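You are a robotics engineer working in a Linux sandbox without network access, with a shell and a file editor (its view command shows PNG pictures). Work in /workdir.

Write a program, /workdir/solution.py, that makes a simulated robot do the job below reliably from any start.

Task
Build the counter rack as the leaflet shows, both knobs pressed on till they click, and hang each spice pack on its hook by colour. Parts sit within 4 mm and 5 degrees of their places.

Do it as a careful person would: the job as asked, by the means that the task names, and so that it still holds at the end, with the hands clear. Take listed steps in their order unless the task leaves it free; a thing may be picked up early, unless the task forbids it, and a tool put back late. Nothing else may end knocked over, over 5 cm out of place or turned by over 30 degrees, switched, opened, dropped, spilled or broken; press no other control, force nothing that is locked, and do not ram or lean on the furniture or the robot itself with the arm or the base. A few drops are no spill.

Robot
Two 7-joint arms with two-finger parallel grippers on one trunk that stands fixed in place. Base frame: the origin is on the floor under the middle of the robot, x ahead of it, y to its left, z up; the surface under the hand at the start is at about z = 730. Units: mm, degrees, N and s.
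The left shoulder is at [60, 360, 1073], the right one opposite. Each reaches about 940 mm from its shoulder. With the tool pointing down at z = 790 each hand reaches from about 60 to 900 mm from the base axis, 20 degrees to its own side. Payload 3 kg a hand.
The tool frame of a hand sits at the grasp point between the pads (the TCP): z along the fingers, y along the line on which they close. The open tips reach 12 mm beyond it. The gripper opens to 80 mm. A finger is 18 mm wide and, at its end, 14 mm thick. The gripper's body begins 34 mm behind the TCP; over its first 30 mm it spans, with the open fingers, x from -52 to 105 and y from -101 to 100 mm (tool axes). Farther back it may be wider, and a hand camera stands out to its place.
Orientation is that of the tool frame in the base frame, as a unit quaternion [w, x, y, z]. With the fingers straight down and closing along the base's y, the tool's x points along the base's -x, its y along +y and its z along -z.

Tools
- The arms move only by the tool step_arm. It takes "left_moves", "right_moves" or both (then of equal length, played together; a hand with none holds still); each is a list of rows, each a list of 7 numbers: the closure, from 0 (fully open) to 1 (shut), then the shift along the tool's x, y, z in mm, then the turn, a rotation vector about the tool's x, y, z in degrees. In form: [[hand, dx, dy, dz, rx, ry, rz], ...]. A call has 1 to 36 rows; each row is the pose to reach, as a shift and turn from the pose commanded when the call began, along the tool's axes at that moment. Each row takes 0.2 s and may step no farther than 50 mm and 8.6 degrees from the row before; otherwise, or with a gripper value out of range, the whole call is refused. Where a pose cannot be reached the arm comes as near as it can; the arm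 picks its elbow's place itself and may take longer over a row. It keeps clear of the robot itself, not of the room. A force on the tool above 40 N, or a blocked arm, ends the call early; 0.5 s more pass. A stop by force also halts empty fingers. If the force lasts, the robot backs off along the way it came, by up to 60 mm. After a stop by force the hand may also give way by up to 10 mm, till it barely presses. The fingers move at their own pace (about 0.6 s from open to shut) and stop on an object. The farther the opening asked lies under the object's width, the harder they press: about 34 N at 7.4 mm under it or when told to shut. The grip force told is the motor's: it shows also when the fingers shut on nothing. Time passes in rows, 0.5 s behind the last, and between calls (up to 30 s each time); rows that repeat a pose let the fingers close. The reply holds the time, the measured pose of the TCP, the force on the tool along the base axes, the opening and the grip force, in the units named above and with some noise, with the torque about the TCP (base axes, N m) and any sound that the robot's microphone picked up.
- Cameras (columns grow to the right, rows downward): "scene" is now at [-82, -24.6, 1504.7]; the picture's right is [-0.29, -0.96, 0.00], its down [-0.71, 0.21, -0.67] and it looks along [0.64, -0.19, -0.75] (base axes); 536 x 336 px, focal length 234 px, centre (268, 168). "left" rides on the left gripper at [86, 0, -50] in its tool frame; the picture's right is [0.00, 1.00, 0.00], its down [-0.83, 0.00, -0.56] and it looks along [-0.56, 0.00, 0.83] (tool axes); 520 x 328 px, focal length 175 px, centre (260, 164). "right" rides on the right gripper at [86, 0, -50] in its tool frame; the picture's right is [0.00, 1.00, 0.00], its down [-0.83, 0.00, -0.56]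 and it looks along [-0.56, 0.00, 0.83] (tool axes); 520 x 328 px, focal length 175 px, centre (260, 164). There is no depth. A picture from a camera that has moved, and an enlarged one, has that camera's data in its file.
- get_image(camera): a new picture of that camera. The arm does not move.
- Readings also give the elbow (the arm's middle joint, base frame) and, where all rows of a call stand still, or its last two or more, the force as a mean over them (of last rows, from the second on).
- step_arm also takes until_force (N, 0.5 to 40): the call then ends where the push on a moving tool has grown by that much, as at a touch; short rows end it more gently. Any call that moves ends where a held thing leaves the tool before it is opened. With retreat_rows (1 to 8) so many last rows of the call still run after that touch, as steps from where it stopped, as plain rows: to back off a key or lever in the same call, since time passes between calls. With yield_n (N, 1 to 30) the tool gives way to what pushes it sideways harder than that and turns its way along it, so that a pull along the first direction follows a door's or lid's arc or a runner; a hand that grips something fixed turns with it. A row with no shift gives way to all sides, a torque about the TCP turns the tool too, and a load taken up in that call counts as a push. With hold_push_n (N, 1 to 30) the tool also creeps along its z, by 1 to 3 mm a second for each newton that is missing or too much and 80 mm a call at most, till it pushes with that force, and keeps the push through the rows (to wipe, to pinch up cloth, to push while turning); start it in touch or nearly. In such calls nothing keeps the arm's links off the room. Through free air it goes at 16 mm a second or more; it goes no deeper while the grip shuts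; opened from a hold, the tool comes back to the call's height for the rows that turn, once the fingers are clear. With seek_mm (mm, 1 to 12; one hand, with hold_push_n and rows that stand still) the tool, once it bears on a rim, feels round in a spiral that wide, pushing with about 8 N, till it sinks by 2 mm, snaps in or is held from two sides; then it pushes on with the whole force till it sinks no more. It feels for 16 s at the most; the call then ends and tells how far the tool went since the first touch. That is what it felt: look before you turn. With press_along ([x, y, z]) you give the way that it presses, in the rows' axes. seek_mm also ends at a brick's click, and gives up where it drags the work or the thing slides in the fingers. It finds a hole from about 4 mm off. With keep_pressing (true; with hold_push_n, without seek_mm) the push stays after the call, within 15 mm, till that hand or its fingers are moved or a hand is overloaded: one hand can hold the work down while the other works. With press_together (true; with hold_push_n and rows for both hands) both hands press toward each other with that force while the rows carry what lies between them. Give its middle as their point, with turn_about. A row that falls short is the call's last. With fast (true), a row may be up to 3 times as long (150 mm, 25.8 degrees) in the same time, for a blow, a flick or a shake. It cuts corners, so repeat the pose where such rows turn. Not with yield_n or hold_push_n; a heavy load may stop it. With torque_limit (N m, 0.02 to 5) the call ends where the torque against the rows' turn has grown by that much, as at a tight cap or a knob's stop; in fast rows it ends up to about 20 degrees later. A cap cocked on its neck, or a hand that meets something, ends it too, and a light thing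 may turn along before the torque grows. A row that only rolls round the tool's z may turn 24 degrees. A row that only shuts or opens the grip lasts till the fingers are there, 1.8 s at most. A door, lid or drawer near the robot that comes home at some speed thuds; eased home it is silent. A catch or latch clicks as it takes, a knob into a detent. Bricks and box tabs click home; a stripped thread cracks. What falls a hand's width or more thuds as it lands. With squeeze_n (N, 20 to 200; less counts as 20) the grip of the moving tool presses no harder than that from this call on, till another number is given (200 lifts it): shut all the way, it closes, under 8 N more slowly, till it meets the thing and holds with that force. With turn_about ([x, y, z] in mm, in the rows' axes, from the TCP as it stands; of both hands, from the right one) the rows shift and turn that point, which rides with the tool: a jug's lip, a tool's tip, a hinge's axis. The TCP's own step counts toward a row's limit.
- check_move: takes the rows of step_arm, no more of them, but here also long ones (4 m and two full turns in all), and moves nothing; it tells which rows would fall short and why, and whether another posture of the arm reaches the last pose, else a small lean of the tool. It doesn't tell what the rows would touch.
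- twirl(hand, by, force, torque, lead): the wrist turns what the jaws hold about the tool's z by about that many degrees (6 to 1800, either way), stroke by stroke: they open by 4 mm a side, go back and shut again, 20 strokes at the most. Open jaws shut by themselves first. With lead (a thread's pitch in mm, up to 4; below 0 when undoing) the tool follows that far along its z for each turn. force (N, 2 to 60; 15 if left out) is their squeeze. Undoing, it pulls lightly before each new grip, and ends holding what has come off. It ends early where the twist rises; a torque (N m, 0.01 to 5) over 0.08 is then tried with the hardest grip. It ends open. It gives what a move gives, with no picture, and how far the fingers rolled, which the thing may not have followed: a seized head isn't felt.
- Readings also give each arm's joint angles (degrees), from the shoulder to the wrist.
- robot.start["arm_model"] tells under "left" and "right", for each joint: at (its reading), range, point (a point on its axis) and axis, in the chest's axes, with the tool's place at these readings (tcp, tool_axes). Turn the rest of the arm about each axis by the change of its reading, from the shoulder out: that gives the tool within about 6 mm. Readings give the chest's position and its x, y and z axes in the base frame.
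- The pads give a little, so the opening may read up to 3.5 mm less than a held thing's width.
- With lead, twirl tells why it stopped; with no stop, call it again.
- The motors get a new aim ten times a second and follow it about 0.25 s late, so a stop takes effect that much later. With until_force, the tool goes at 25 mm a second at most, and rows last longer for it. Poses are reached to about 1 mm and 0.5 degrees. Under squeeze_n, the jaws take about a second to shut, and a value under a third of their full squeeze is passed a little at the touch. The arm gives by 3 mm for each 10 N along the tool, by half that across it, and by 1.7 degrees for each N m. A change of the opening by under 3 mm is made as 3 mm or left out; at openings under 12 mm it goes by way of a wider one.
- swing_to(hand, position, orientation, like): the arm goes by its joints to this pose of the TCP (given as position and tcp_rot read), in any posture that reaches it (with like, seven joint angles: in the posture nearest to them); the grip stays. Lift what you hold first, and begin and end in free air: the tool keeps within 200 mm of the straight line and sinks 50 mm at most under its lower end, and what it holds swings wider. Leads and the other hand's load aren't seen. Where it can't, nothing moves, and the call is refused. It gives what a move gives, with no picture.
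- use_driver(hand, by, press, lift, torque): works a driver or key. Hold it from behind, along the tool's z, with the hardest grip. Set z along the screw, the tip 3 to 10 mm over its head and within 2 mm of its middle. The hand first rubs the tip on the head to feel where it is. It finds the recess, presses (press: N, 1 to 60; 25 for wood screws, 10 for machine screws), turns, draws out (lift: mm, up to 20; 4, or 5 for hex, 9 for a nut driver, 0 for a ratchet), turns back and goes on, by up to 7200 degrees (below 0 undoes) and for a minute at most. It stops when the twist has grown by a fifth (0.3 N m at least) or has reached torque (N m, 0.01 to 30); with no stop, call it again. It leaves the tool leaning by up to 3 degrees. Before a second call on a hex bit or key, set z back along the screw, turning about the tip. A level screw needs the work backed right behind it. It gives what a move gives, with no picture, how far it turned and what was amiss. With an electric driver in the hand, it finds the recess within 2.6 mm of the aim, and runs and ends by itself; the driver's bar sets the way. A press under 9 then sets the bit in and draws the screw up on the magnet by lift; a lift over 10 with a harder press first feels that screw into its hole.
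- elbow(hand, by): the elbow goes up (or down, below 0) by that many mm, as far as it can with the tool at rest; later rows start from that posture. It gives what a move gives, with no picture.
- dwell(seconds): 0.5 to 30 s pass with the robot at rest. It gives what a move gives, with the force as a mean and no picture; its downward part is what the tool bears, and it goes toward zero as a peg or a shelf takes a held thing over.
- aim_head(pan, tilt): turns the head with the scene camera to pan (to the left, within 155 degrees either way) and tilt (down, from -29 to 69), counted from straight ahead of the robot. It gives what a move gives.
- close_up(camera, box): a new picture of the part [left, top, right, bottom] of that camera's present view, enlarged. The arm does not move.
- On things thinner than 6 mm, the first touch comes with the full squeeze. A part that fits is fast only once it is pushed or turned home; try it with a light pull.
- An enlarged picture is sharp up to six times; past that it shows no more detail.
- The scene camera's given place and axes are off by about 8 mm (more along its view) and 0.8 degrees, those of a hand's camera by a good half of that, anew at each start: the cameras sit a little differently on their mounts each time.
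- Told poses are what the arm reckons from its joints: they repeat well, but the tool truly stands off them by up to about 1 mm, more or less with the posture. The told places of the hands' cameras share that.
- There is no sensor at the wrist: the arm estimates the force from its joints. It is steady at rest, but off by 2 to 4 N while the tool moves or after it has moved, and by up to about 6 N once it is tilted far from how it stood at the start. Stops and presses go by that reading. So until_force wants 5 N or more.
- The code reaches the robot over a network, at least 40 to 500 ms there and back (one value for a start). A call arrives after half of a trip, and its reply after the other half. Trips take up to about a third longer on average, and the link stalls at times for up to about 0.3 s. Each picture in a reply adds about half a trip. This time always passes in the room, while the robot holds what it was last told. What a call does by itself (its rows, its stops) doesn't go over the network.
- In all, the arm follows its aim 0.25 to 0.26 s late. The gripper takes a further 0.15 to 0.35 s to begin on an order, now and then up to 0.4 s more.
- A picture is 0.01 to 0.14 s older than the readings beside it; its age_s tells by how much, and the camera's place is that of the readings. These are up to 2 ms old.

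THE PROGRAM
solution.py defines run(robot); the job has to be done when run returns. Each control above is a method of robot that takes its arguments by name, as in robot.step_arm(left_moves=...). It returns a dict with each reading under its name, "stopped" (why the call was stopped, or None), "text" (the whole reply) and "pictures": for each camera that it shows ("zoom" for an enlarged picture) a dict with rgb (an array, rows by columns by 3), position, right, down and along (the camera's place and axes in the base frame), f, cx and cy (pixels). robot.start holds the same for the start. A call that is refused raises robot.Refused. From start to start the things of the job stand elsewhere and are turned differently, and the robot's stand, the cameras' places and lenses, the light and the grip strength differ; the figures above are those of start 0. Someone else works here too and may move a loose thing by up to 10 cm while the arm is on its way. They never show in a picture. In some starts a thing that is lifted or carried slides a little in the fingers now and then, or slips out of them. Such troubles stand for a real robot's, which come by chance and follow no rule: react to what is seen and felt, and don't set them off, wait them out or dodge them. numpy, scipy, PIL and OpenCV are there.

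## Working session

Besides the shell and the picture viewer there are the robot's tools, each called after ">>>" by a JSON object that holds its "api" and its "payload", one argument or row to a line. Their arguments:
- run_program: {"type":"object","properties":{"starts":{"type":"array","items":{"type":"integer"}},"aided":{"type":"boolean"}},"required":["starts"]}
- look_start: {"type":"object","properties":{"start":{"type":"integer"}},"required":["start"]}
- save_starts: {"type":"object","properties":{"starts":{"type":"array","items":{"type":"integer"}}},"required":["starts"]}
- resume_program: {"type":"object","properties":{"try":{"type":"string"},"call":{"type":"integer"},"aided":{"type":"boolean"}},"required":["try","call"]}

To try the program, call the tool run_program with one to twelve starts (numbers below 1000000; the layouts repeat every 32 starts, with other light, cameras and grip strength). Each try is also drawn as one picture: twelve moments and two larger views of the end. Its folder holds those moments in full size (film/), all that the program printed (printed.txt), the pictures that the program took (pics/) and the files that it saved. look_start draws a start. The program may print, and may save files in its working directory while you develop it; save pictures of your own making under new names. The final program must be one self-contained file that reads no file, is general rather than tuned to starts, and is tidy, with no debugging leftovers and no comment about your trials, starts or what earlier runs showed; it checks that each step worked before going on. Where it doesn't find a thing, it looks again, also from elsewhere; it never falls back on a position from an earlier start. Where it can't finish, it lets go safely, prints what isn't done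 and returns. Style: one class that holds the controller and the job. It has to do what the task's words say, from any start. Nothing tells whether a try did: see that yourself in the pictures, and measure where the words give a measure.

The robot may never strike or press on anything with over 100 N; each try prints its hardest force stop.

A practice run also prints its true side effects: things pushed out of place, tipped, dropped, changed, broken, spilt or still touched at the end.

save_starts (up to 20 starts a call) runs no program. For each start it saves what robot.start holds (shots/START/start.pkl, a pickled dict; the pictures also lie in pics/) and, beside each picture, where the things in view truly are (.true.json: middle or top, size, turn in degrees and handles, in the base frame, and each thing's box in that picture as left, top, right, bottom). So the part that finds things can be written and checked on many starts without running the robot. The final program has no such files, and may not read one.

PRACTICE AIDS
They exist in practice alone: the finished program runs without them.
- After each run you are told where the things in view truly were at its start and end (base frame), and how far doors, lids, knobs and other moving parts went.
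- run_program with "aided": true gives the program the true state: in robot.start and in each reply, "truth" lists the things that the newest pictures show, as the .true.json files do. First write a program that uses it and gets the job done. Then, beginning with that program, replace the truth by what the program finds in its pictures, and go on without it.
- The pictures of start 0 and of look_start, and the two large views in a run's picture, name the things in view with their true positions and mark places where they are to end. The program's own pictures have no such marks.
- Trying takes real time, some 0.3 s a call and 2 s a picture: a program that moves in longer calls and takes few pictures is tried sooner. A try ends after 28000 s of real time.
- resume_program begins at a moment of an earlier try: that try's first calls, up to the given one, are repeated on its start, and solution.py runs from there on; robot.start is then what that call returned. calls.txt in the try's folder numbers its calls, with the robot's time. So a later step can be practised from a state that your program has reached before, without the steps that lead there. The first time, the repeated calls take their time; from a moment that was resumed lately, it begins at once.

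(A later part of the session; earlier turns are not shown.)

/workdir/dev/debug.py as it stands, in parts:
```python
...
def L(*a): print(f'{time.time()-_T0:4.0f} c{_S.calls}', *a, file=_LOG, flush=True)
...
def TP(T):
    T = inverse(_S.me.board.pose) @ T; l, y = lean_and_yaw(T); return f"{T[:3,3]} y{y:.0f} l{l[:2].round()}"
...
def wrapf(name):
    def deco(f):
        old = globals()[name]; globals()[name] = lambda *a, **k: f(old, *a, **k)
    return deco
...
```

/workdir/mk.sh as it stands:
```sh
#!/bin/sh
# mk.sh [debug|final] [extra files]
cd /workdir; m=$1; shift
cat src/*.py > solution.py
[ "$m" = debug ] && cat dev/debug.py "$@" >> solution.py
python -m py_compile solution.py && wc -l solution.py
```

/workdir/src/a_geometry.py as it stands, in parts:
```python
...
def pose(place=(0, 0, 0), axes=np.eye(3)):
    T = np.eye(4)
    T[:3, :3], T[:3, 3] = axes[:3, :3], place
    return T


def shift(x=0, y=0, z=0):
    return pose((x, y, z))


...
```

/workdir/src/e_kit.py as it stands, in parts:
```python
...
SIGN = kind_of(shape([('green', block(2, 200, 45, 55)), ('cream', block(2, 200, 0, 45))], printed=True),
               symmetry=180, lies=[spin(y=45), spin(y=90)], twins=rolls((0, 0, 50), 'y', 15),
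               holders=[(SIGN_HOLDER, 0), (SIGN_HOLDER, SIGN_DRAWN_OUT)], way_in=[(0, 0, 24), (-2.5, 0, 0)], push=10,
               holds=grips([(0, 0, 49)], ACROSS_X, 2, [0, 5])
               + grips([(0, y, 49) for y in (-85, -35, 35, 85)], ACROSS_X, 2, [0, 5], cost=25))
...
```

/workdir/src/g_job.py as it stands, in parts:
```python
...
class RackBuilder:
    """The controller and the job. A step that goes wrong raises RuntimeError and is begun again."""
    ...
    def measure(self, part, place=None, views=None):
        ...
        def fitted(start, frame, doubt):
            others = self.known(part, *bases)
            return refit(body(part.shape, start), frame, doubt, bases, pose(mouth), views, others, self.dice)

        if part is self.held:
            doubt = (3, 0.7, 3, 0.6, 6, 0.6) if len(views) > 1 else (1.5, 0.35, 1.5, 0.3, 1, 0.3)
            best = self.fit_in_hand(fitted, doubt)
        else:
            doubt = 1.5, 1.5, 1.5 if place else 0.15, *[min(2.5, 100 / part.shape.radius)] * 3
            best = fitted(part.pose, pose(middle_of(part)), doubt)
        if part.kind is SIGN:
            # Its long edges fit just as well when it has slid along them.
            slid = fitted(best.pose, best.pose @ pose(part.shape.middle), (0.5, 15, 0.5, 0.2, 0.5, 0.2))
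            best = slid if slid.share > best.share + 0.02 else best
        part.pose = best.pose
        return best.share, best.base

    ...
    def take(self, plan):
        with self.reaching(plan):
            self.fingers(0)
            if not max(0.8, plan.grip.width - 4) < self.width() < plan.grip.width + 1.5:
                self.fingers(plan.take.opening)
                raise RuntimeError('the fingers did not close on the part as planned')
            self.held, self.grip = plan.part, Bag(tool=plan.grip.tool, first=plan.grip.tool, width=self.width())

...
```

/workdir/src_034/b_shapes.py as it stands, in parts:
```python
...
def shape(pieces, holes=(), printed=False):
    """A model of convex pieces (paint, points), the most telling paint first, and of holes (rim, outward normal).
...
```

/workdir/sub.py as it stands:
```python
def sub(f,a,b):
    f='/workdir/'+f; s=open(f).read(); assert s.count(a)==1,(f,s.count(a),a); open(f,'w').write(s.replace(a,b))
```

```bash
cd /workdir && python - <<'EOF'
from sub import sub
sub('src/g_job.py','''        if part.kind is SIGN:
            # Its long edges fit just as well when it has slid along them.
            slid = fitted(best.pose, best.pose @ pose(part.shape.middle), (0.5, 15, 0.5, 0.2, 0.5, 0.2))
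            best = slid if slid.share > best.share + 0.02 else best
''','''        if place and part.kind is SIGN:
            # Its long edges fit just as well when it has slid along them.
            slid = [fitted(best.pose @ shift(y=y), best.pose, (0.5, 9, 0.5, 0.2, 0.5, 0.2)) for y in range(-45, 46, 18)]
            best = max(best, *slid, key=lambda found: found.share + 0.025 * (found is best))
''')
EOF
awk 'length>120' src/*.py; ls dev/*.py | tr '\n' ' '; grep -l RESUME dev/*.py /tmp/*.py; sed -n 222,226p runs/034_start203/calls.txt | cut -c1-150
cat > /tmp/res.py <<'EOF'
RESUME = '/workdir/runs/034_start203/state_224.pkl'
_ns = RackBuilder.next_step
RackBuilder.next_step = lambda s: None if s.places[4].part is not None else _ns(s)
EOF
cat >> dev/debug.py <<'EOF'
@wrapf('raking')
def _(old, *a):
    p = old(*a); _S.events.append('rake'); L('rake', p.cost, *((p.hand, TP(p.take.tool), TP(p.end), p.take.opening) if p.cost < np.inf else ())); return p
EOF
./mk.sh debug /tmp/res.py
```

```text
dev/base.py dev/collect.py dev/debug.py dev/dims.py dev/dims2.py dev/dims3.py dev/dims4.py dev/dims5.py dev/geo.py dev/off.py dev/short.py dev/t1.py dev/t10.py dev/t11.py dev/t12.py dev/t13.py dev/t14.py dev/t15.py dev/t16.py dev/t17.py dev/t18.py dev/t19.py dev/t2.py dev/t20.py dev/t21.py dev/t22.py dev/t23.py dev/t24.py dev/t24b.py dev/t25.py dev/t26.py dev/t27.py dev/t28.py dev/t29.py dev/t3.py dev/t30.py dev/t31.py dev/t32.py dev/t33.py dev/t34.py dev/t35.py dev/t36.py dev/t37.py dev/t38.py dev/t39.py dev/t4.py dev/t5.py dev/t6.py dev/t7.py dev/t8.py dev/t9.py dev/v1.py dev/v2.py dev/x_drop.py dev/x_lean.py dev/x_park.py dev/x_reach.py dev/x_short.py dev/x_up.py dev/debug.py
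dev/x_lean.py
/tmp/x.py
222 479.5 s close_up
223 510.6 s step_arm
224 511.7 s swing_to
225 512.3 s close_up
226 514.2 s step_arm
2144 solution.py
```

>>> {"api": "resume_program", "payload": {
  "try": "034_start203",
  "call": 224
}}

```text
start 203: the program ran to its end; ended at 653 s after 50 calls; force stops 0; side effects: none; picture: runs/035_start203/film.png
truly, at the start (base frame, mm): rack post middle [620.0, -15.0, 833.0], turned -90.0 degrees; rack post middle [620.0, -445.0, 833.0], turned -90.0 degrees; hook rail middle [334.0, -427.0, 757.0], turned 91.0 degrees; display hook middle [531.0, -5.0, 756.0], turned -90.0 degrees; pepper pack middle [460.0, -470.0, 802.0], turned -90.0 degrees; display hook middle [446.0, 50.0, 756.0], turned -90.0 degrees; turmeric pack middle [550.0, -470.0, 802.0], turned -90.0 degrees; display hook middle [571.0, 76.0, 745.0], turned -96.0 degrees; chilli pack middle [460.0, -558.0, 802.0], turned -90.0 degrees; display hook middle [540.0, 153.0, 745.0], turned 159.0 degrees; cinnamon pack middle [550.0, -558.0, 802.0], turned -90.0 degrees; card sign middle [655.0, -230.0, 767.0], turned -90.0 degrees; post knob middle [351.0, -66.0, 750.0], turned 173.0 degrees; post knob middle [439.0, -390.0, 750.0], turned -49.0 degrees; rack foot middle [548.0, -230.0, 763.0], turned -90.0 degrees; counter rack work board middle [505.0, -230.0, 753.0], turned -90.0 degrees
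truly, at the end (base frame, mm): rack post middle [575.0, -90.0, 837.0], turned 117.0 degrees; rack post middle [576.0, -370.0, 837.0], turned -80.0 degrees; hook rail middle [576.0, -230.0, 921.0], turned -90.0 degrees; display hook middle [531.0, -5.0, 756.0], turned -90.0 degrees; pepper pack middle [460.0, -470.0, 802.0], turned -90.0 degrees; display hook middle [446.0, 50.0, 756.0], turned -90.0 degrees; turmeric pack middle [550.0, -470.0, 802.0], turned -90.0 degrees; display hook middle [571.0, 76.0, 745.0], turned -96.0 degrees; chilli pack middle [460.0, -558.0, 802.0], turned -90.0 degrees; display hook middle [540.0, 153.0, 745.0], turned 159.0 degrees; cinnamon pack middle [550.0, -558.0, 802.0], turned -90.0 degrees; card sign middle [654.0, -388.0, 767.0], turned -90.0 degrees; post knob middle [575.0, -90.0, 930.0], turned -156.0 degrees; post knob middle [576.0, -371.0, 930.0], turned 145.0 degrees
truly, parts that move: kitchen scale tare button slides from 0 (shut) to 2 (open) mm: -0 at the start, -0 to -0 on the way, -0 at the end
The rack is built and the packs hang on it.
1116s cpu 45 rake
```

```bash
cd /workdir; cut -c1-190 runs/035_start203/log.txt; ./mk.sh debug
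```

```text
 834 c1 ===== right knob
 854 c7   search knob 0.84 [ -88.9 -198.5  -1.8][-59.2 -0.  -0.5]
 854 c7 locate d001 knob
 860 c7 plan seat inf 6.2s
 866 c7 plan lay inf 5.4s
 870 c7 plan makeshift inf 4.1s
 878 c7 rake -4.567617532682021 right [-116.4 -188.8   17.8] y90 l[-33.  -0.] [-186.4 -188.8   17.8] y90 l[-33.  -0.] 80
 912 c10   measure d002 0.84 [] 1 free [ 0.2  1.5  0.  -0.1  1.1 -0.1] base 
 948 c16 ===== right knob
 978 c23     swing [-20. -46.  30. 161.  32.  65.  67.] -> [ 10. -40.   1. 163.  10.  58.  84.]
 981 c24   search knob 0.90 [-144.5 -197.6  -0. ][-167.6  -0.2  0.1]
 981 c24 locate d003 knob
 989 c24 plan seat 122 7.5s right w 20 [-146.2 -196.4   17.2] y-32 l[ -8. -13.] 38 86 -> [  29.1 -141.8  198.2] y128 l[12.  9.] 30 32
1007 c26   measure d004 0.96 [] 1 free [-0.1  0.1 -0.1  0.1  1.2  2.1] base 
1016 c30   grip 18.8 [-0.8, 1.1, -0.3] [  0.  24.  -4. 166.  14. -23.  13.]
1038 c32     travel [  28.8 -141.7  232.2] y128 l[12.  9.] [1.2 0.5] [ 104.  -23. -106.  124.  -12.   60. -121.] [  -5.    7.    0.  123.   13.   60. -140.] 
1044 c34   measure d005 0.86 [84, 86, 85] 2 hand [-0.4 -0.1  0.2 -0.9 -1.3  0.3] base [-1.7  0.2  0.1  0.3  0.4 -0.1]
1062 c40   measure d006 0.81 [77, 77, 81] 2 hand [ 0.2 -0.2 -0.1 -0.7 -0.9 -0.5] base [-1.1  0.3  0.9  0.2  0.2 -0.2]
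1082 c42     step_arm   : snap [-1.6, 1.7, 22.7] [  30.4 -141.6  197.5] y128 l[11.  7.]
1086 c43   press True 26.0 from [-0.4 -0.2 13.5] to [ 2.6 -0.1 -1.6] [-1.8, 1.7, 25.3]
1099 c47   measure d007 0.90 [] 2 free [-1.5 -1.3  0.1  0.4  1.2  4.5] base [-1.  -0.1  0.7  0.  -0.1  0. ]
1099 c47   offset right knob 0.22 [-1.2 -0.  -1.3  0.4 -1.  -0.5]
1116 c50     swing [  61.   46. -124.  141.   38.   73.  -31.] -> [-54. -24.  -0. 143.  -0.  61.   0.]
2141 solution.py
```

>>> {"api": "run_program", "payload": {
  "starts": [200,201,206,209,212,213,214,215,216,217,218,219]
}}

```text
start 200: the program ran to its end; ended at 1068 s after 510 calls; force stops 0; side effects: none; picture: runs/036_start200/film.png
truly, at the start (base frame, mm): rack post middle [670.0, -115.0, 833.0], turned -90.0 degrees; rack post middle [670.0, -545.0, 833.0], turned -90.0 degrees; hook rail middle [438.0, -261.0, 765.0], turned -83.0 degrees; display hook middle [567.0, -79.0, 748.0], turned -124.0 degrees; pepper pack middle [510.0, -570.0, 802.0], turned -90.0 degrees; display hook middle [435.0, -22.0, 745.0], turned -12.0 degrees; turmeric pack middle [600.0, -570.0, 802.0], turned -90.0 degrees; display hook middle [540.0, -18.0, 745.0], turned -91.0 degrees; chilli pack middle [510.0, -658.0, 802.0], turned -90.0 degrees; display hook middle [492.0, 80.0, 745.0], turned 162.0 degrees; cinnamon pack middle [600.0, -658.0, 802.0], turned -90.0 degrees; card sign middle [705.0, -330.0, 767.0], turned -90.0 degrees; post knob middle [379.0, -66.0, 750.0], turned 171.0 degrees; post knob middle [397.0, -564.0, 750.0], turned -84.0 degrees; counter rack work board middle [555.0, -330.0, 753.0], turned -90.0 degrees; rack foot middle [598.0, -330.0, 763.0], turned -90.0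 degrees
truly, at the end (base frame, mm): rack post middle [625.0, -190.0, 837.0], turned 51.0 degrees; rack post middle [625.0, -470.0, 837.0], turned 72.0 degrees; hook rail middle [625.0, -330.0, 921.0], turned -90.0 degrees; display hook middle [595.0, -426.0, 918.0], turned -90.0 degrees; pepper pack middle [595.0, -234.0, 871.0], turned -90.0 degrees; display hook middle [595.0, -362.0, 918.0], turned -90.0 degrees; turmeric pack middle [594.0, -298.0, 871.0], turned -91.0 degrees; display hook middle [595.0, -298.0, 918.0], turned -90.0 degrees; chilli pack middle [593.0, -362.0, 871.0], turned -91.0 degrees; display hook middle [595.0, -234.0, 918.0], turned -90.0 degrees; cinnamon pack middle [594.0, -426.0, 871.0], turned -91.0 degrees; card sign middle [632.0, -330.0, 948.0], turned -90.0 degrees; post knob middle [625.0, -190.0, 930.0], turned -173.0 degrees; post knob middle [625.0, -470.0, 930.0], turned -6.0 degrees
truly, parts that move: kitchen scale tare button slides from 0 (shut) to 2 (open) mm: -0 at the start, -0 to -0 on the way, -0 at the end
The rack is built and the packs hang on it.
3159s cpu 325 laid hook r; laid hook r

start 201: the program ran to its end; ended at 1010 s after 544 calls; force stops 0; side effects: none; picture: runs/036_start201/film.png
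truly, at the start (base frame, mm): rack post middle [620.0, -65.0, 833.0], turned -90.0 degrees; rack post middle [620.0, -495.0, 833.0], turned -90.0 degrees; hook rail middle [396.0, -280.0, 765.0], turned -90.0 degrees; display hook middle [502.0, -79.0, 745.0], turned -61.0 degrees; pepper pack middle [460.0, -520.0, 802.0], turned -90.0 degrees; display hook middle [368.0, 73.0, 745.0], turned -70.0 degrees; turmeric pack middle [550.0, -520.0, 802.0], turned -90.0 degrees; display hook middle [603.0, 110.0, 745.0], turned 155.0 degrees; chilli pack middle [460.0, -608.0, 802.0], turned -90.0 degrees; display hook middle [476.0, 105.0, 745.0], turned -38.0 degrees; cinnamon pack middle [550.0, -608.0, 802.0], turned -90.0 degrees; card sign middle [655.0, -280.0, 767.0], turned -90.0 degrees; post knob middle [377.0, -463.0, 750.0], turned -78.0 degrees; rack foot middle [548.0, -280.0, 763.0], turned -90.0 degrees; counter rack work board middle [505.0, -280.0, 753.0], turned -90.0 degrees; kitchen scale tare button middle [664.0, 345.0, 779.0], slid to -0.0 (shut 0.0, open 2.0)
truly, at the end (base frame, mm): rack post middle [575.0, -140.0, 837.0], turned -10.0 degrees; rack post middle [575.0, -420.0, 837.0], turned 66.0 degrees; hook rail middle [575.0, -280.0, 921.0], turned -90.0 degrees; display hook middle [545.0, -247.0, 918.0], turned -90.0 degrees; pepper pack middle [544.0, -184.0, 871.0], turned -90.0 degrees; display hook middle [545.0, -375.0, 918.0], turned -90.0 degrees; turmeric pack middle [543.0, -246.0, 871.0], turned -90.0 degrees; display hook middle [545.0, -312.0, 918.0], turned -90.0 degrees; chilli pack middle [544.0, -311.0, 871.0], turned -89.0 degrees; display hook middle [545.0, -184.0, 918.0], turned -90.0 degrees; cinnamon pack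 middle [546.0, -376.0, 871.0], turned -90.0 degrees; card sign middle [582.0, -279.0, 948.0], turned -90.0 degrees; post knob middle [575.0, -420.0, 930.0], turned 22.0 degrees
truly, parts that move: kitchen scale tare button slides from 0 (shut) to 2 (open) mm: -0 at the start, -0 to -0 on the way, -0 at the end
The rack is built and the packs hang on it.
3243s cpu 373 rail: part slipped out of fingers; miss rail; left knob: part is no longer where it was seen; laid hook r

start 206: the program ran to its end; ended at 1336 s after 680 calls; force stops 0; side effects: none; picture: runs/036_start206/film.png
truly, at the start (base frame, mm): rack post middle [620.0, -65.0, 833.0], turned -90.0 degrees; rack post middle [620.0, -495.0, 833.0], turned -90.0 degrees; hook rail middle [448.0, -292.0, 757.0], turned 93.0 degrees; display hook middle [528.0, -67.0, 753.0], turned 122.0 degrees; pepper pack middle [460.0, -520.0, 802.0], turned -90.0 degrees; display hook middle [392.0, 49.0, 745.0], turned -53.0 degrees; turmeric pack middle [550.0, -520.0, 802.0], turned -90.0 degrees; display hook middle [506.0, 7.0, 745.0], turned -19.0 degrees; chilli pack middle [460.0, -608.0, 802.0], turned -90.0 degrees; display hook middle [452.0, 114.0, 745.0], turned -86.0 degrees; cinnamon pack middle [550.0, -608.0, 802.0], turned -90.0 degrees; card sign middle [655.0, -280.0, 767.0], turned -90.0 degrees; post knob middle [362.0, -94.0, 750.0], turned 65.0 degrees; post knob middle [366.0, -536.0, 750.0], turned -80.0 degrees; rack foot middle [548.0, -280.0, 763.0], turned -90.0 degrees; counter rack work board middle [505.0, -280.0, 753.0], turned -90.0 degrees
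truly, at the end (base frame, mm): rack post middle [575.0, -140.0, 837.0], turned 36.0 degrees; rack post middle [575.0, -420.0, 837.0], turned 26.0 degrees; hook rail middle [575.0, -280.0, 921.0], turned -90.0 degrees; display hook middle [545.0, -312.0, 918.0], turned -90.0 degrees; pepper pack middle [543.0, -183.0, 871.0], turned -90.0 degrees; display hook middle [544.0, -184.0, 918.0], turned -90.0 degrees; turmeric pack middle [543.0, -248.0, 871.0], turned -90.0 degrees; display hook middle [544.0, -248.0, 918.0], turned -90.0 degrees; chilli pack middle [543.0, -311.0, 871.0], turned -90.0 degrees; display hook middle [545.0, -375.0, 918.0], turned -90.0 degrees; cinnamon pack middle [545.0, -376.0, 871.0], turned -91.0 degrees; card sign middle [582.0, -279.0, 948.0], turned -90.0 degrees; post knob middle [574.0, -140.0, 930.0], turned 109.0 degrees; post knob middle [575.0, -420.0, 930.0], turned 26.0 degrees
truly, parts that move: kitchen scale tare button slides from 0 (shut) to 2 (open) mm: -0 at the start, -0 to -0 on the way, -0 at the end
The rack is built and the packs hang on it.
3852s cpu 501 laid hook r; hook 4: part slipped out of fingers; laid hook r; laid hook r; hook 4: part slipped out of fingers; laid hook r; laid hook r

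start 209: the program ran to its end; ended at 997 s after 553 calls; force stops 0; side effects: none; picture: runs/036_start209/film.png
truly, at the start (base frame, mm): rack post middle [670.0, -115.0, 833.0], turned -90.0 degrees; rack post middle [670.0, -545.0, 833.0], turned -90.0 degrees; hook rail middle [431.0, -307.0, 764.0], turned 75.0 degrees; display hook middle [581.0, -105.0, 756.0], turned -90.0 degrees; pepper pack middle [510.0, -570.0, 802.0], turned -90.0 degrees; display hook middle [578.0, 67.0, 745.0], turned 137.0 degrees; turmeric pack middle [600.0, -570.0, 802.0], turned -90.0 degrees; display hook middle [601.0, -80.0, 748.0], turned 48.0 degrees; chilli pack middle [510.0, -658.0, 802.0], turned -90.0 degrees; display hook middle [483.0, 72.0, 745.0], turned -62.0 degrees; cinnamon pack middle [600.0, -658.0, 802.0], turned -90.0 degrees; card sign middle [705.0, -330.0, 767.0], turned -90.0 degrees; post knob middle [425.0, -115.0, 750.0], turned -40.0 degrees; post knob middle [384.0, -509.0, 750.0], turned -149.0 degrees; counter rack work board middle [555.0, -330.0, 753.0], turned -90.0 degrees; rack foot middle [598.0, -330.0, 763.0], turned -90.0 degrees
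truly, at the end (base frame, mm): rack post middle [625.0, -190.0, 837.0], turned 32.0 degrees; rack post middle [625.0, -471.0, 837.0], turned 57.0 degrees; hook rail middle [625.0, -330.0, 921.0], turned -90.0 degrees; display hook middle [594.0, -298.0, 918.0], turned -90.0 degrees; pepper pack middle [593.0, -234.0, 871.0], turned -89.0 degrees; display hook middle [594.0, -362.0, 918.0], turned -90.0 degrees; turmeric pack middle [595.0, -298.0, 871.0], turned -91.0 degrees; display hook middle [595.0, -426.0, 918.0], turned -90.0 degrees; chilli pack middle [593.0, -362.0, 871.0], turned -90.0 degrees; display hook middle [594.0, -234.0, 918.0], turned -90.0 degrees; cinnamon pack middle [594.0, -426.0, 871.0], turned -90.0 degrees; card sign middle [631.0, -330.0, 948.0], turned -90.0 degrees; post knob middle [624.0, -191.0, 930.0], turned 8.0 degrees; post knob middle [625.0, -471.0, 930.0], turned -88.0 degrees
truly, parts that move: kitchen scale tare button slides from 0 (shut) to 2 (open) mm: -0 at the start, -0 to -0 on the way, -0 at the end
The rack is built and the packs hang on it.
3184s cpu 363 rail: rail does not sit right; laid hook r; laid hook r

start 212: the program ran to its end; ended at 1109 s after 557 calls; force stops 0; side effects: none; picture: runs/036_start212/film.png
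truly, at the start (base frame, mm): rack post middle [570.0, -15.0, 833.0], turned -90.0 degrees; rack post middle [570.0, -445.0, 833.0], turned -90.0 degrees; hook rail middle [346.0, -230.0, 765.0], turned -90.0 degrees; display hook middle [504.0, -21.0, 745.0], turned 92.0 degrees; pepper pack middle [410.0, -470.0, 802.0], turned -90.0 degrees; display hook middle [328.0, 19.0, 745.0], turned -89.0 degrees; turmeric pack middle [500.0, -470.0, 802.0], turned -90.0 degrees; display hook middle [563.0, 86.0, 745.0], turned 105.0 degrees; chilli pack middle [410.0, -558.0, 802.0], turned -90.0 degrees; display hook middle [479.0, 143.0, 745.0], turned 59.0 degrees; cinnamon pack middle [500.0, -558.0, 802.0], turned -90.0 degrees; card sign middle [605.0, -230.0, 767.0], turned -90.0 degrees; post knob middle [280.0, -18.0, 750.0], turned -73.0 degrees; post knob middle [286.0, -344.0, 750.0], turned 161.0 degrees; rack foot middle [498.0, -230.0, 763.0], turned -90.0 degrees; counter rack work board middle [455.0, -230.0, 753.0], turned -90.0 degrees
truly, at the end (base frame, mm): rack post middle [525.0, -90.0, 837.0], turned -34.0 degrees; rack post middle [525.0, -370.0, 837.0], turned 53.0 degrees; hook rail middle [525.0, -230.0, 921.0], turned -90.0 degrees; display hook middle [495.0, -326.0, 918.0], turned -90.0 degrees; pepper pack middle [492.0, -133.0, 871.0], turned -89.0 degrees; display hook middle [494.0, -198.0, 918.0], turned -90.0 degrees; turmeric pack middle [494.0, -198.0, 871.0], turned -90.0 degrees; display hook middle [494.0, -261.0, 918.0], turned -90.0 degrees; chilli pack middle [494.0, -262.0, 871.0], turned -90.0 degrees; display hook middle [494.0, -133.0, 918.0], turned -90.0 degrees; cinnamon pack middle [492.0, -325.0, 871.0],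 turned -90.0 degrees; card sign middle [531.0, -229.0, 948.0], turned -90.0 degrees; post knob middle [524.0, -90.0, 930.0], turned -17.0 degrees; post knob middle [525.0, -370.0, 930.0], turned 150.0 degrees; label card middle [600.0, 755.0, 761.0], its own corners [[565.0, 786.0, 760.0], [584.0, 711.0, 760.0], [635.0, 723.0, 760.0], [616.0, 799.0, 760.0]], 100% lying open; marker pen middle [610.0, 580.0, 769.0], turned -172.0 degrees
truly, parts that move: kitchen scale tare button slides from 0 (shut) to 2 (open) mm: -0 at the start, -0 to -0 on the way, -0 at the end
The rack is built and the packs hang on it.
3397s cpu 368 laid knob r; laid hook r; sign: sign does not sit right

start 213: the program ran to its end; ended at 1250 s after 543 calls; force stops 0; side effects: none; picture: runs/036_start213/film.png
truly, at the start (base frame, mm): rack post middle [620.0, -15.0, 833.0], turned -90.0 degrees; rack post middle [620.0, -445.0, 833.0], turned -90.0 degrees; hook rail middle [448.0, -202.0, 757.0], turned 89.0 degrees; display hook middle [514.0, -9.0, 745.0], turned -124.0 degrees; pepper pack middle [460.0, -470.0, 802.0], turned -90.0 degrees; display hook middle [383.0, 51.0, 745.0], turned -63.0 degrees; turmeric pack middle [550.0, -470.0, 802.0], turned -90.0 degrees; display hook middle [467.0, 52.0, 752.0], turned -93.0 degrees; chilli pack middle [460.0, -558.0, 802.0], turned -90.0 degrees; display hook middle [475.0, 151.0, 748.0], turned 180.0 degrees; cinnamon pack middle [550.0, -558.0, 802.0], turned -90.0 degrees; card sign middle [655.0, -230.0, 767.0], turned -90.0 degrees; post knob middle [355.0, -118.0, 750.0], turned 169.0 degrees; post knob middle [388.0, -409.0, 750.0], turned -84.0 degrees; rack foot middle [548.0, -230.0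, 763.0], turned -90.0 degrees; counter rack work board middle [505.0, -230.0, 753.0], turned -90.0 degrees
truly, at the end (base frame, mm): rack post middle [575.0, -90.0, 837.0], turned -126.0 degrees; rack post middle [575.0, -370.0, 837.0], turned 45.0 degrees; hook rail middle [574.0, -230.0, 921.0], turned -90.0 degrees; display hook middle [544.0, -198.0, 918.0], turned -90.0 degrees; pepper pack middle [542.0, -133.0, 871.0], turned -90.0 degrees; display hook middle [544.0, -134.0, 918.0], turned -90.0 degrees; turmeric pack middle [542.0, -198.0, 871.0], turned -89.0 degrees; display hook middle [544.0, -262.0, 918.0], turned -90.0 degrees; chilli pack middle [543.0, -261.0, 871.0], turned -90.0 degrees; display hook middle [545.0, -325.0, 918.0], turned -90.0 degrees; cinnamon pack middle [542.0, -326.0, 871.0], turned -90.0 degrees; card sign middle [581.0, -229.0, 948.0], turned -90.0 degrees; post knob middle [574.0, -90.0, 930.0], turned -163.0 degrees; post knob middle [575.0, -370.0, 930.0], turned 35.0 degrees
truly, parts that move: kitchen scale tare button slides from 0 (shut) to 2 (open) mm: -0 at the start, -0 to -0 on the way, -0 at the end
The rack is built and the packs hang on it.
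3470s cpu 385 laid hook r; laid hook r; hook 4: part slipped out of fingers; laid hook r; hook 4: part slipped out of fingers

start 214: the program ran to its end; ended at 984 s after 532 calls; force stops 0; side effects: none; picture: runs/036_start214/film.png
truly, at the start (base frame, mm): rack post middle [620.0, -65.0, 833.0], turned -90.0 degrees; rack post middle [620.0, -495.0, 833.0], turned -90.0 degrees; hook rail middle [396.0, -280.0, 765.0], turned -90.0 degrees; display hook middle [537.0, -58.0, 753.0], turned 114.0 degrees; pepper pack middle [460.0, -520.0, 802.0], turned -90.0 degrees; display hook middle [446.0, 0.0, 756.0], turned -90.0 degrees; turmeric pack middle [550.0, -520.0, 802.0], turned -90.0 degrees; display hook middle [572.0, 33.0, 745.0], turned -111.0 degrees; chilli pack middle [460.0, -608.0, 802.0], turned -90.0 degrees; display hook middle [444.0, 56.0, 753.0], turned 91.0 degrees; cinnamon pack middle [550.0, -608.0, 802.0], turned -90.0 degrees; card sign middle [655.0, -280.0, 767.0], turned -90.0 degrees; post knob middle [332.0, -57.0, 750.0], turned 63.0 degrees; counter rack leaflet middle [833.0, -220.0, 863.0], turned -82.0 degrees; rack foot middle [548.0, -280.0, 763.0], turned -90.0 degrees; counter rack work board middle [505.0, -280.0, 753.0], turned -90.0 degrees
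truly, at the end (base frame, mm): rack post middle [575.0, -140.0, 837.0], turned -14.0 degrees; rack post middle [575.0, -420.0, 837.0], turned -54.0 degrees; hook rail middle [574.0, -280.0, 921.0], turned -90.0 degrees; display hook middle [544.0, -376.0, 918.0], turned -90.0 degrees; pepper pack middle [543.0, -183.0, 871.0], turned -90.0 degrees; display hook middle [544.0, -248.0, 918.0], turned -90.0 degrees; turmeric pack middle [543.0, -247.0, 871.0], turned -90.0 degrees; display hook middle [544.0, -312.0, 918.0], turned -90.0 degrees; chilli pack middle [543.0, -312.0, 871.0], turned -90.0 degrees; display hook middle [544.0, -184.0, 918.0], turned -90.0 degrees; cinnamon pack middle [543.0, -376.0, 871.0], turned -90.0 degrees; card sign middle [581.0, -279.0, 948.0], turned -90.0 degrees; post knob middle [574.0, -140.0, 930.0], turned 97.0 degrees; post knob middle [575.0, -420.0, 930.0], turned -156.0 degrees
truly, parts that move: kitchen scale tare button slides from 0 (shut) to 2 (open) mm: -0 at the start, -0 to -0 on the way, -0 at the end
The rack is built and the packs hang on it.
3085s cpu 334 laid knob r; laid hook r; green pack: part slipped out of fingers

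start 215: the program ran to its end; ended at 907 s after 498 calls; force stops 0; side effects: none; picture: runs/036_start215/film.png
truly, at the start (base frame, mm): rack post middle [720.0, -65.0, 833.0], turned -90.0 degrees; rack post middle [720.0, -495.0, 833.0], turned -90.0 degrees; hook rail middle [496.0, -280.0, 765.0], turned -90.0 degrees; display hook middle [629.0, -51.0, 753.0], turned 109.0 degrees; pepper pack middle [560.0, -520.0, 802.0], turned -90.0 degrees; display hook middle [487.0, -6.0, 745.0], turned -36.0 degrees; turmeric pack middle [650.0, -520.0, 802.0], turned -90.0 degrees; display hook middle [631.0, 0.0, 756.0], turned -90.0 degrees; chilli pack middle [560.0, -608.0, 802.0], turned -90.0 degrees; display hook middle [609.0, 164.0, 741.0], turned 147.0 degrees; cinnamon pack middle [650.0, -608.0, 802.0], turned -90.0 degrees; card sign middle [755.0, -280.0, 767.0], turned -90.0 degrees; post knob middle [441.0, -77.0, 750.0], turned 79.0 degrees; post knob middle [444.0, -423.0, 750.0], turned -132.0 degrees; counter rack work board middle [605.0, -280.0, 753.0], turned -90.0 degrees; rack foot middle [648.0, -280.0, 763.0], turned -90.0 degrees
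truly, at the end (base frame, mm): rack post middle [675.0, -140.0, 837.0], turned 9.0 degrees; rack post middle [675.0, -420.0, 837.0], turned 3.0 degrees; hook rail middle [675.0, -280.0, 921.0], turned -90.0 degrees; display hook middle [644.0, -248.0, 918.0], turned -90.0 degrees; pepper pack middle [643.0, -183.0, 871.0], turned -88.0 degrees; display hook middle [644.0, -184.0, 918.0], turned -90.0 degrees; turmeric pack middle [643.0, -248.0, 871.0], turned -90.0 degrees; display hook middle [645.0, -312.0, 918.0], turned -90.0 degrees; chilli pack middle [645.0, -312.0, 871.0], turned -90.0 degrees; display hook middle [645.0, -376.0, 918.0], turned -90.0 degrees; cinnamon pack middle [644.0, -377.0, 871.0], turned -91.0 degrees; card sign middle [682.0, -280.0, 948.0], turned -90.0 degrees; post knob middle [674.0, -140.0, 930.0], turned 126.0 degrees; post knob middle [675.0, -420.0, 930.0], turned -51.0 degrees
truly, parts that move: kitchen scale tare button slides from 0 (shut) to 2 (open) mm: -0 at the start, -0 to -0 on the way, -0 at the end
The rack is built and the packs hang on it.
2953s cpu 327 laid hook r

start 216: the program ran to its end; ended at 924 s after 479 calls; force stops 0; side effects: none; picture: runs/036_start216/film.png
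truly, at the start (base frame, mm): rack post middle [720.0, -65.0, 833.0], turned -90.0 degrees; rack post middle [720.0, -495.0, 833.0], turned -90.0 degrees; hook rail middle [434.0, -286.0, 757.0], turned 91.0 degrees; display hook middle [648.0, -36.0, 745.0], turned 127.0 degrees; pepper pack middle [560.0, -520.0, 802.0], turned -90.0 degrees; display hook middle [515.0, 1.0, 745.0], turned -47.0 degrees; turmeric pack middle [650.0, -520.0, 802.0], turned -90.0 degrees; display hook middle [664.0, 21.0, 745.0], turned -71.0 degrees; chilli pack middle [560.0, -608.0, 802.0], turned -90.0 degrees; display hook middle [531.0, 106.0, 745.0], turned 156.0 degrees; cinnamon pack middle [650.0, -608.0, 802.0], turned -90.0 degrees; card sign middle [755.0, -280.0, 767.0], turned -90.0 degrees; post knob middle [502.0, -52.0, 750.0], turned 158.0 degrees; post knob middle [487.0, -387.0, 750.0], turned 48.0 degrees; counter rack work board middle [605.0, -280.0, 753.0], turned -90.0 degrees; rack foot middle [648.0, -280.0, 763.0], turned -90.0 degrees
truly, at the end (base frame, mm): rack post middle [675.0, -140.0, 837.0], turned -33.0 degrees; rack post middle [675.0, -420.0, 837.0], turned 83.0 degrees; hook rail middle [675.0, -281.0, 921.0], turned -90.0 degrees; display hook middle [645.0, -377.0, 918.0], turned -90.0 degrees; pepper pack middle [643.0, -185.0, 871.0], turned -90.0 degrees; display hook middle [645.0, -313.0, 918.0], turned -90.0 degrees; turmeric pack middle [644.0, -249.0, 871.0], turned -90.0 degrees; display hook middle [644.0, -249.0, 918.0], turned -90.0 degrees; chilli pack middle [644.0, -313.0, 871.0], turned -90.0 degrees; display hook middle [644.0, -185.0, 918.0], turned -90.0 degrees; cinnamon pack middle [644.0, -377.0, 871.0],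 turned -90.0 degrees; card sign middle [682.0, -280.0, 948.0], turned -90.0 degrees; post knob middle [674.0, -140.0, 930.0], turned -178.0 degrees; post knob middle [675.0, -420.0, 930.0], turned 63.0 degrees
truly, parts that move: kitchen scale tare button slides from 0 (shut) to 2 (open) mm: -0 at the start, -0 to -0 on the way, -0 at the end
The rack is built and the packs hang on it.
2978s cpu 310 laid hook r

start 217: the program ran to its end; ended at 1132 s after 524 calls; force stops 0; side effects: none; picture: runs/036_start217/film.png
truly, at the start (base frame, mm): rack post middle [720.0, -165.0, 833.0], turned -90.0 degrees; rack post middle [720.0, -595.0, 833.0], turned -90.0 degrees; hook rail middle [496.0, -380.0, 765.0], turned -90.0 degrees; display hook middle [631.0, -155.0, 756.0], turned -90.0 degrees; pepper pack middle [560.0, -620.0, 802.0], turned -90.0 degrees; display hook middle [573.0, -165.0, 745.0], turned 11.0 degrees; turmeric pack middle [650.0, -620.0, 802.0], turned -90.0 degrees; display hook middle [629.0, -63.0, 745.0], turned 138.0 degrees; chilli pack middle [560.0, -708.0, 802.0], turned -90.0 degrees; display hook middle [566.0, 12.0, 745.0], turned -41.0 degrees; cinnamon pack middle [650.0, -708.0, 802.0], turned -90.0 degrees; card sign middle [755.0, -380.0, 767.0], turned -90.0 degrees; post knob middle [511.0, -171.0, 750.0], turned 71.0 degrees; post knob middle [500.0, -619.0, 750.0], turned 175.0 degrees; kitchen scale tare button middle [764.0, 245.0, 779.0], slid to -0.0 (shut 0.0, open 2.0)
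truly, at the end (base frame, mm): rack post middle [675.0, -240.0, 837.0], turned -10.0 degrees; rack post middle [675.0, -520.0, 837.0], turned -4.0 degrees; hook rail middle [674.0, -380.0, 921.0], turned -90.0 degrees; display hook middle [645.0, -348.0, 920.0], turned -90.0 degrees; pepper pack middle [643.0, -284.0, 871.0], turned -90.0 degrees; display hook middle [644.0, -284.0, 918.0], turned -90.0 degrees; turmeric pack middle [646.0, -459.0, 783.0], turned -87.0 degrees; display hook middle [644.0, -412.0, 920.0], turned -90.0 degrees; chilli pack middle [560.0, -708.0, 802.0], turned -90.0 degrees; display hook middle [645.0, -476.0, 920.0], turned -90.0 degrees; cinnamon pack middle [650.0, -708.0, 802.0], turned -90.0 degrees; card sign middle [756.0, -537.0, 767.0], turned -90.0 degrees; post knob middle [674.0, -240.0, 930.0], turned 122.0 degrees
truly, parts that move: kitchen scale tare button slides from 0 (shut) to 2 (open) mm: -0 at the start, -0 to -0 on the way, -0 at the end
Not done: yellow pack, red pack, blue pack, sign (the hand cannot get at the part).
3380s cpu 494 miss post; laid hook r; yellow pack: part slipped out of fingers; rake; yellow pack: hand cannot get at part; rake; yellow pack: hand cannot get at part; rake; yellow pack: hand cannot get at part; rake; yellow pack: hand cannot get at part; rake; yellow pack: hand cannot get at part; rake; yellow pack: hand cannot get at part; rake; yellow pack: hand cannot get at part; rake; yellow pack: hand cannot get at part; rake; yellow pack: hand cannot get at part; rake; yellow pack: hand cannot get at part; rake; yellow pack: hand cannot get at part; rake; yellow pack: hand cannot get at part; rake; yellow pack: hand cannot get at part; rake; yellow pack: hand cannot get at part; rake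; yellow pack: hand cannot get at part

start 218: the program ran to its end; ended at 994 s after 517 calls; force stops 0; side effects: none; picture: runs/036_start218/film.png
truly, at the start (base frame, mm): rack post middle [720.0, -65.0, 833.0], turned -90.0 degrees; rack post middle [720.0, -495.0, 833.0], turned -90.0 degrees; hook rail middle [537.0, -190.0, 757.0], turned 93.0 degrees; display hook middle [631.0, -55.0, 756.0], turned -90.0 degrees; pepper pack middle [560.0, -520.0, 802.0], turned -90.0 degrees; display hook middle [632.0, 41.0, 745.0], turned 22.0 degrees; turmeric pack middle [650.0, -520.0, 802.0], turned -90.0 degrees; display hook middle [747.0, 0.0, 745.0], turned 15.0 degrees; chilli pack middle [560.0, -608.0, 802.0], turned -90.0 degrees; display hook middle [577.0, 96.0, 745.0], turned -22.0 degrees; cinnamon pack middle [650.0, -608.0, 802.0], turned -90.0 degrees; card sign middle [755.0, -280.0, 767.0], turned -90.0 degrees; post knob middle [466.0, -43.0, 750.0], turned 56.0 degrees; post knob middle [477.0, -455.0, 750.0], turned 129.0 degrees; counter rack work board middle [605.0, -280.0, 753.0], turned -90.0 degrees; rack foot middle [647.0, -280.0, 763.0], turned -90.0 degrees
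truly, at the end (base frame, mm): rack post middle [675.0, -140.0, 837.0], turned 50.0 degrees; rack post middle [675.0, -420.0, 837.0], turned 96.0 degrees; hook rail middle [675.0, -280.0, 921.0], turned -90.0 degrees; display hook middle [645.0, -247.0, 918.0], turned -90.0 degrees; pepper pack middle [643.0, -184.0, 871.0], turned -90.0 degrees; display hook middle [645.0, -184.0, 918.0], turned -90.0 degrees; turmeric pack middle [645.0, -248.0, 871.0], turned -90.0 degrees; display hook middle [645.0, -312.0, 918.0], turned -90.0 degrees; chilli pack middle [645.0, -312.0, 871.0], turned -91.0 degrees; display hook middle [645.0, -376.0, 918.0], turned -90.0 degrees; cinnamon pack middle [644.0, -376.0, 871.0], turned -91.0 degrees; card sign middle [683.0, -278.0, 948.0], turned -90.0 degrees; post knob middle [675.0, -140.0, 930.0], turned 89.0 degrees; post knob middle [675.0, -420.0, 930.0], turned -143.0 degrees
truly, parts that move: kitchen scale tare button slides from 0 (shut) to 2 (open) mm: -0 at the start, -0 to -0 on the way, -0 at the end
The rack is built and the packs hang on it.
3147s cpu 330 hook 3: part slipped out of fingers

start 219: the program ran to its end; ended at 904 s after 506 calls; force stops 0; side effects: none; picture: runs/036_start219/film.png
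truly, at the start (base frame, mm): rack post middle [670.0, -65.0, 833.0], turned -90.0 degrees; rack post middle [670.0, -495.0, 833.0], turned -90.0 degrees; hook rail middle [446.0, -280.0, 765.0], turned -90.0 degrees; display hook middle [549.0, -20.0, 745.0], turned -96.0 degrees; pepper pack middle [510.0, -520.0, 802.0], turned -90.0 degrees; display hook middle [437.0, 25.0, 745.0], turned -96.0 degrees; turmeric pack middle [600.0, -520.0, 802.0], turned -90.0 degrees; display hook middle [663.0, 61.0, 745.0], turned 60.0 degrees; chilli pack middle [510.0, -608.0, 802.0], turned -90.0 degrees; display hook middle [552.0, 116.0, 745.0], turned 66.0 degrees; cinnamon pack middle [600.0, -608.0, 802.0], turned -90.0 degrees; card sign middle [705.0, -280.0, 767.0], turned -90.0 degrees; rack foot middle [597.0, -280.0, 763.0], turned -90.0 degrees; counter rack work board middle [555.0, -280.0, 753.0], turned -90.0 degrees; counter rack leaflet middle [884.0, -334.0, 863.0], turned -93.0 degrees; kitchen scale tare button middle [714.0, 345.0, 779.0], slid to -0.0 (shut 0.0, open 2.0)
truly, at the end (base frame, mm): rack post middle [625.0, -140.0, 837.0], turned -1.0 degrees; rack post middle [625.0, -420.0, 837.0], turned 0.0 degrees; hook rail middle [626.0, -280.0, 921.0], turned -90.0 degrees; display hook middle [595.0, -248.0, 918.0], turned -90.0 degrees; pepper pack middle [594.0, -184.0, 871.0], turned -90.0 degrees; display hook middle [595.0, -312.0, 918.0], turned -90.0 degrees; turmeric pack middle [593.0, -247.0, 871.0], turned -90.0 degrees; display hook middle [595.0, -184.0, 918.0], turned -90.0 degrees; chilli pack middle [594.0, -312.0, 871.0], turned -89.0 degrees; display hook middle [596.0, -376.0, 918.0], turned -90.0 degrees; cinnamon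 pack middle [592.0, -376.0, 871.0], turned -91.0 degrees; card sign middle [633.0, -280.0, 948.0], turned -90.0 degrees; post knob middle [625.0, -140.0, 930.0], turned 134.0 degrees; post knob middle [625.0, -420.0, 930.0], turned -42.0 degrees
truly, parts that move: kitchen scale tare button slides from 0 (shut) to 2 (open) mm: -0 at the start, -0 to -0 on the way, -0 at the end
The rack is built and the packs hang on it.
2856s cpu 297 short; short
```

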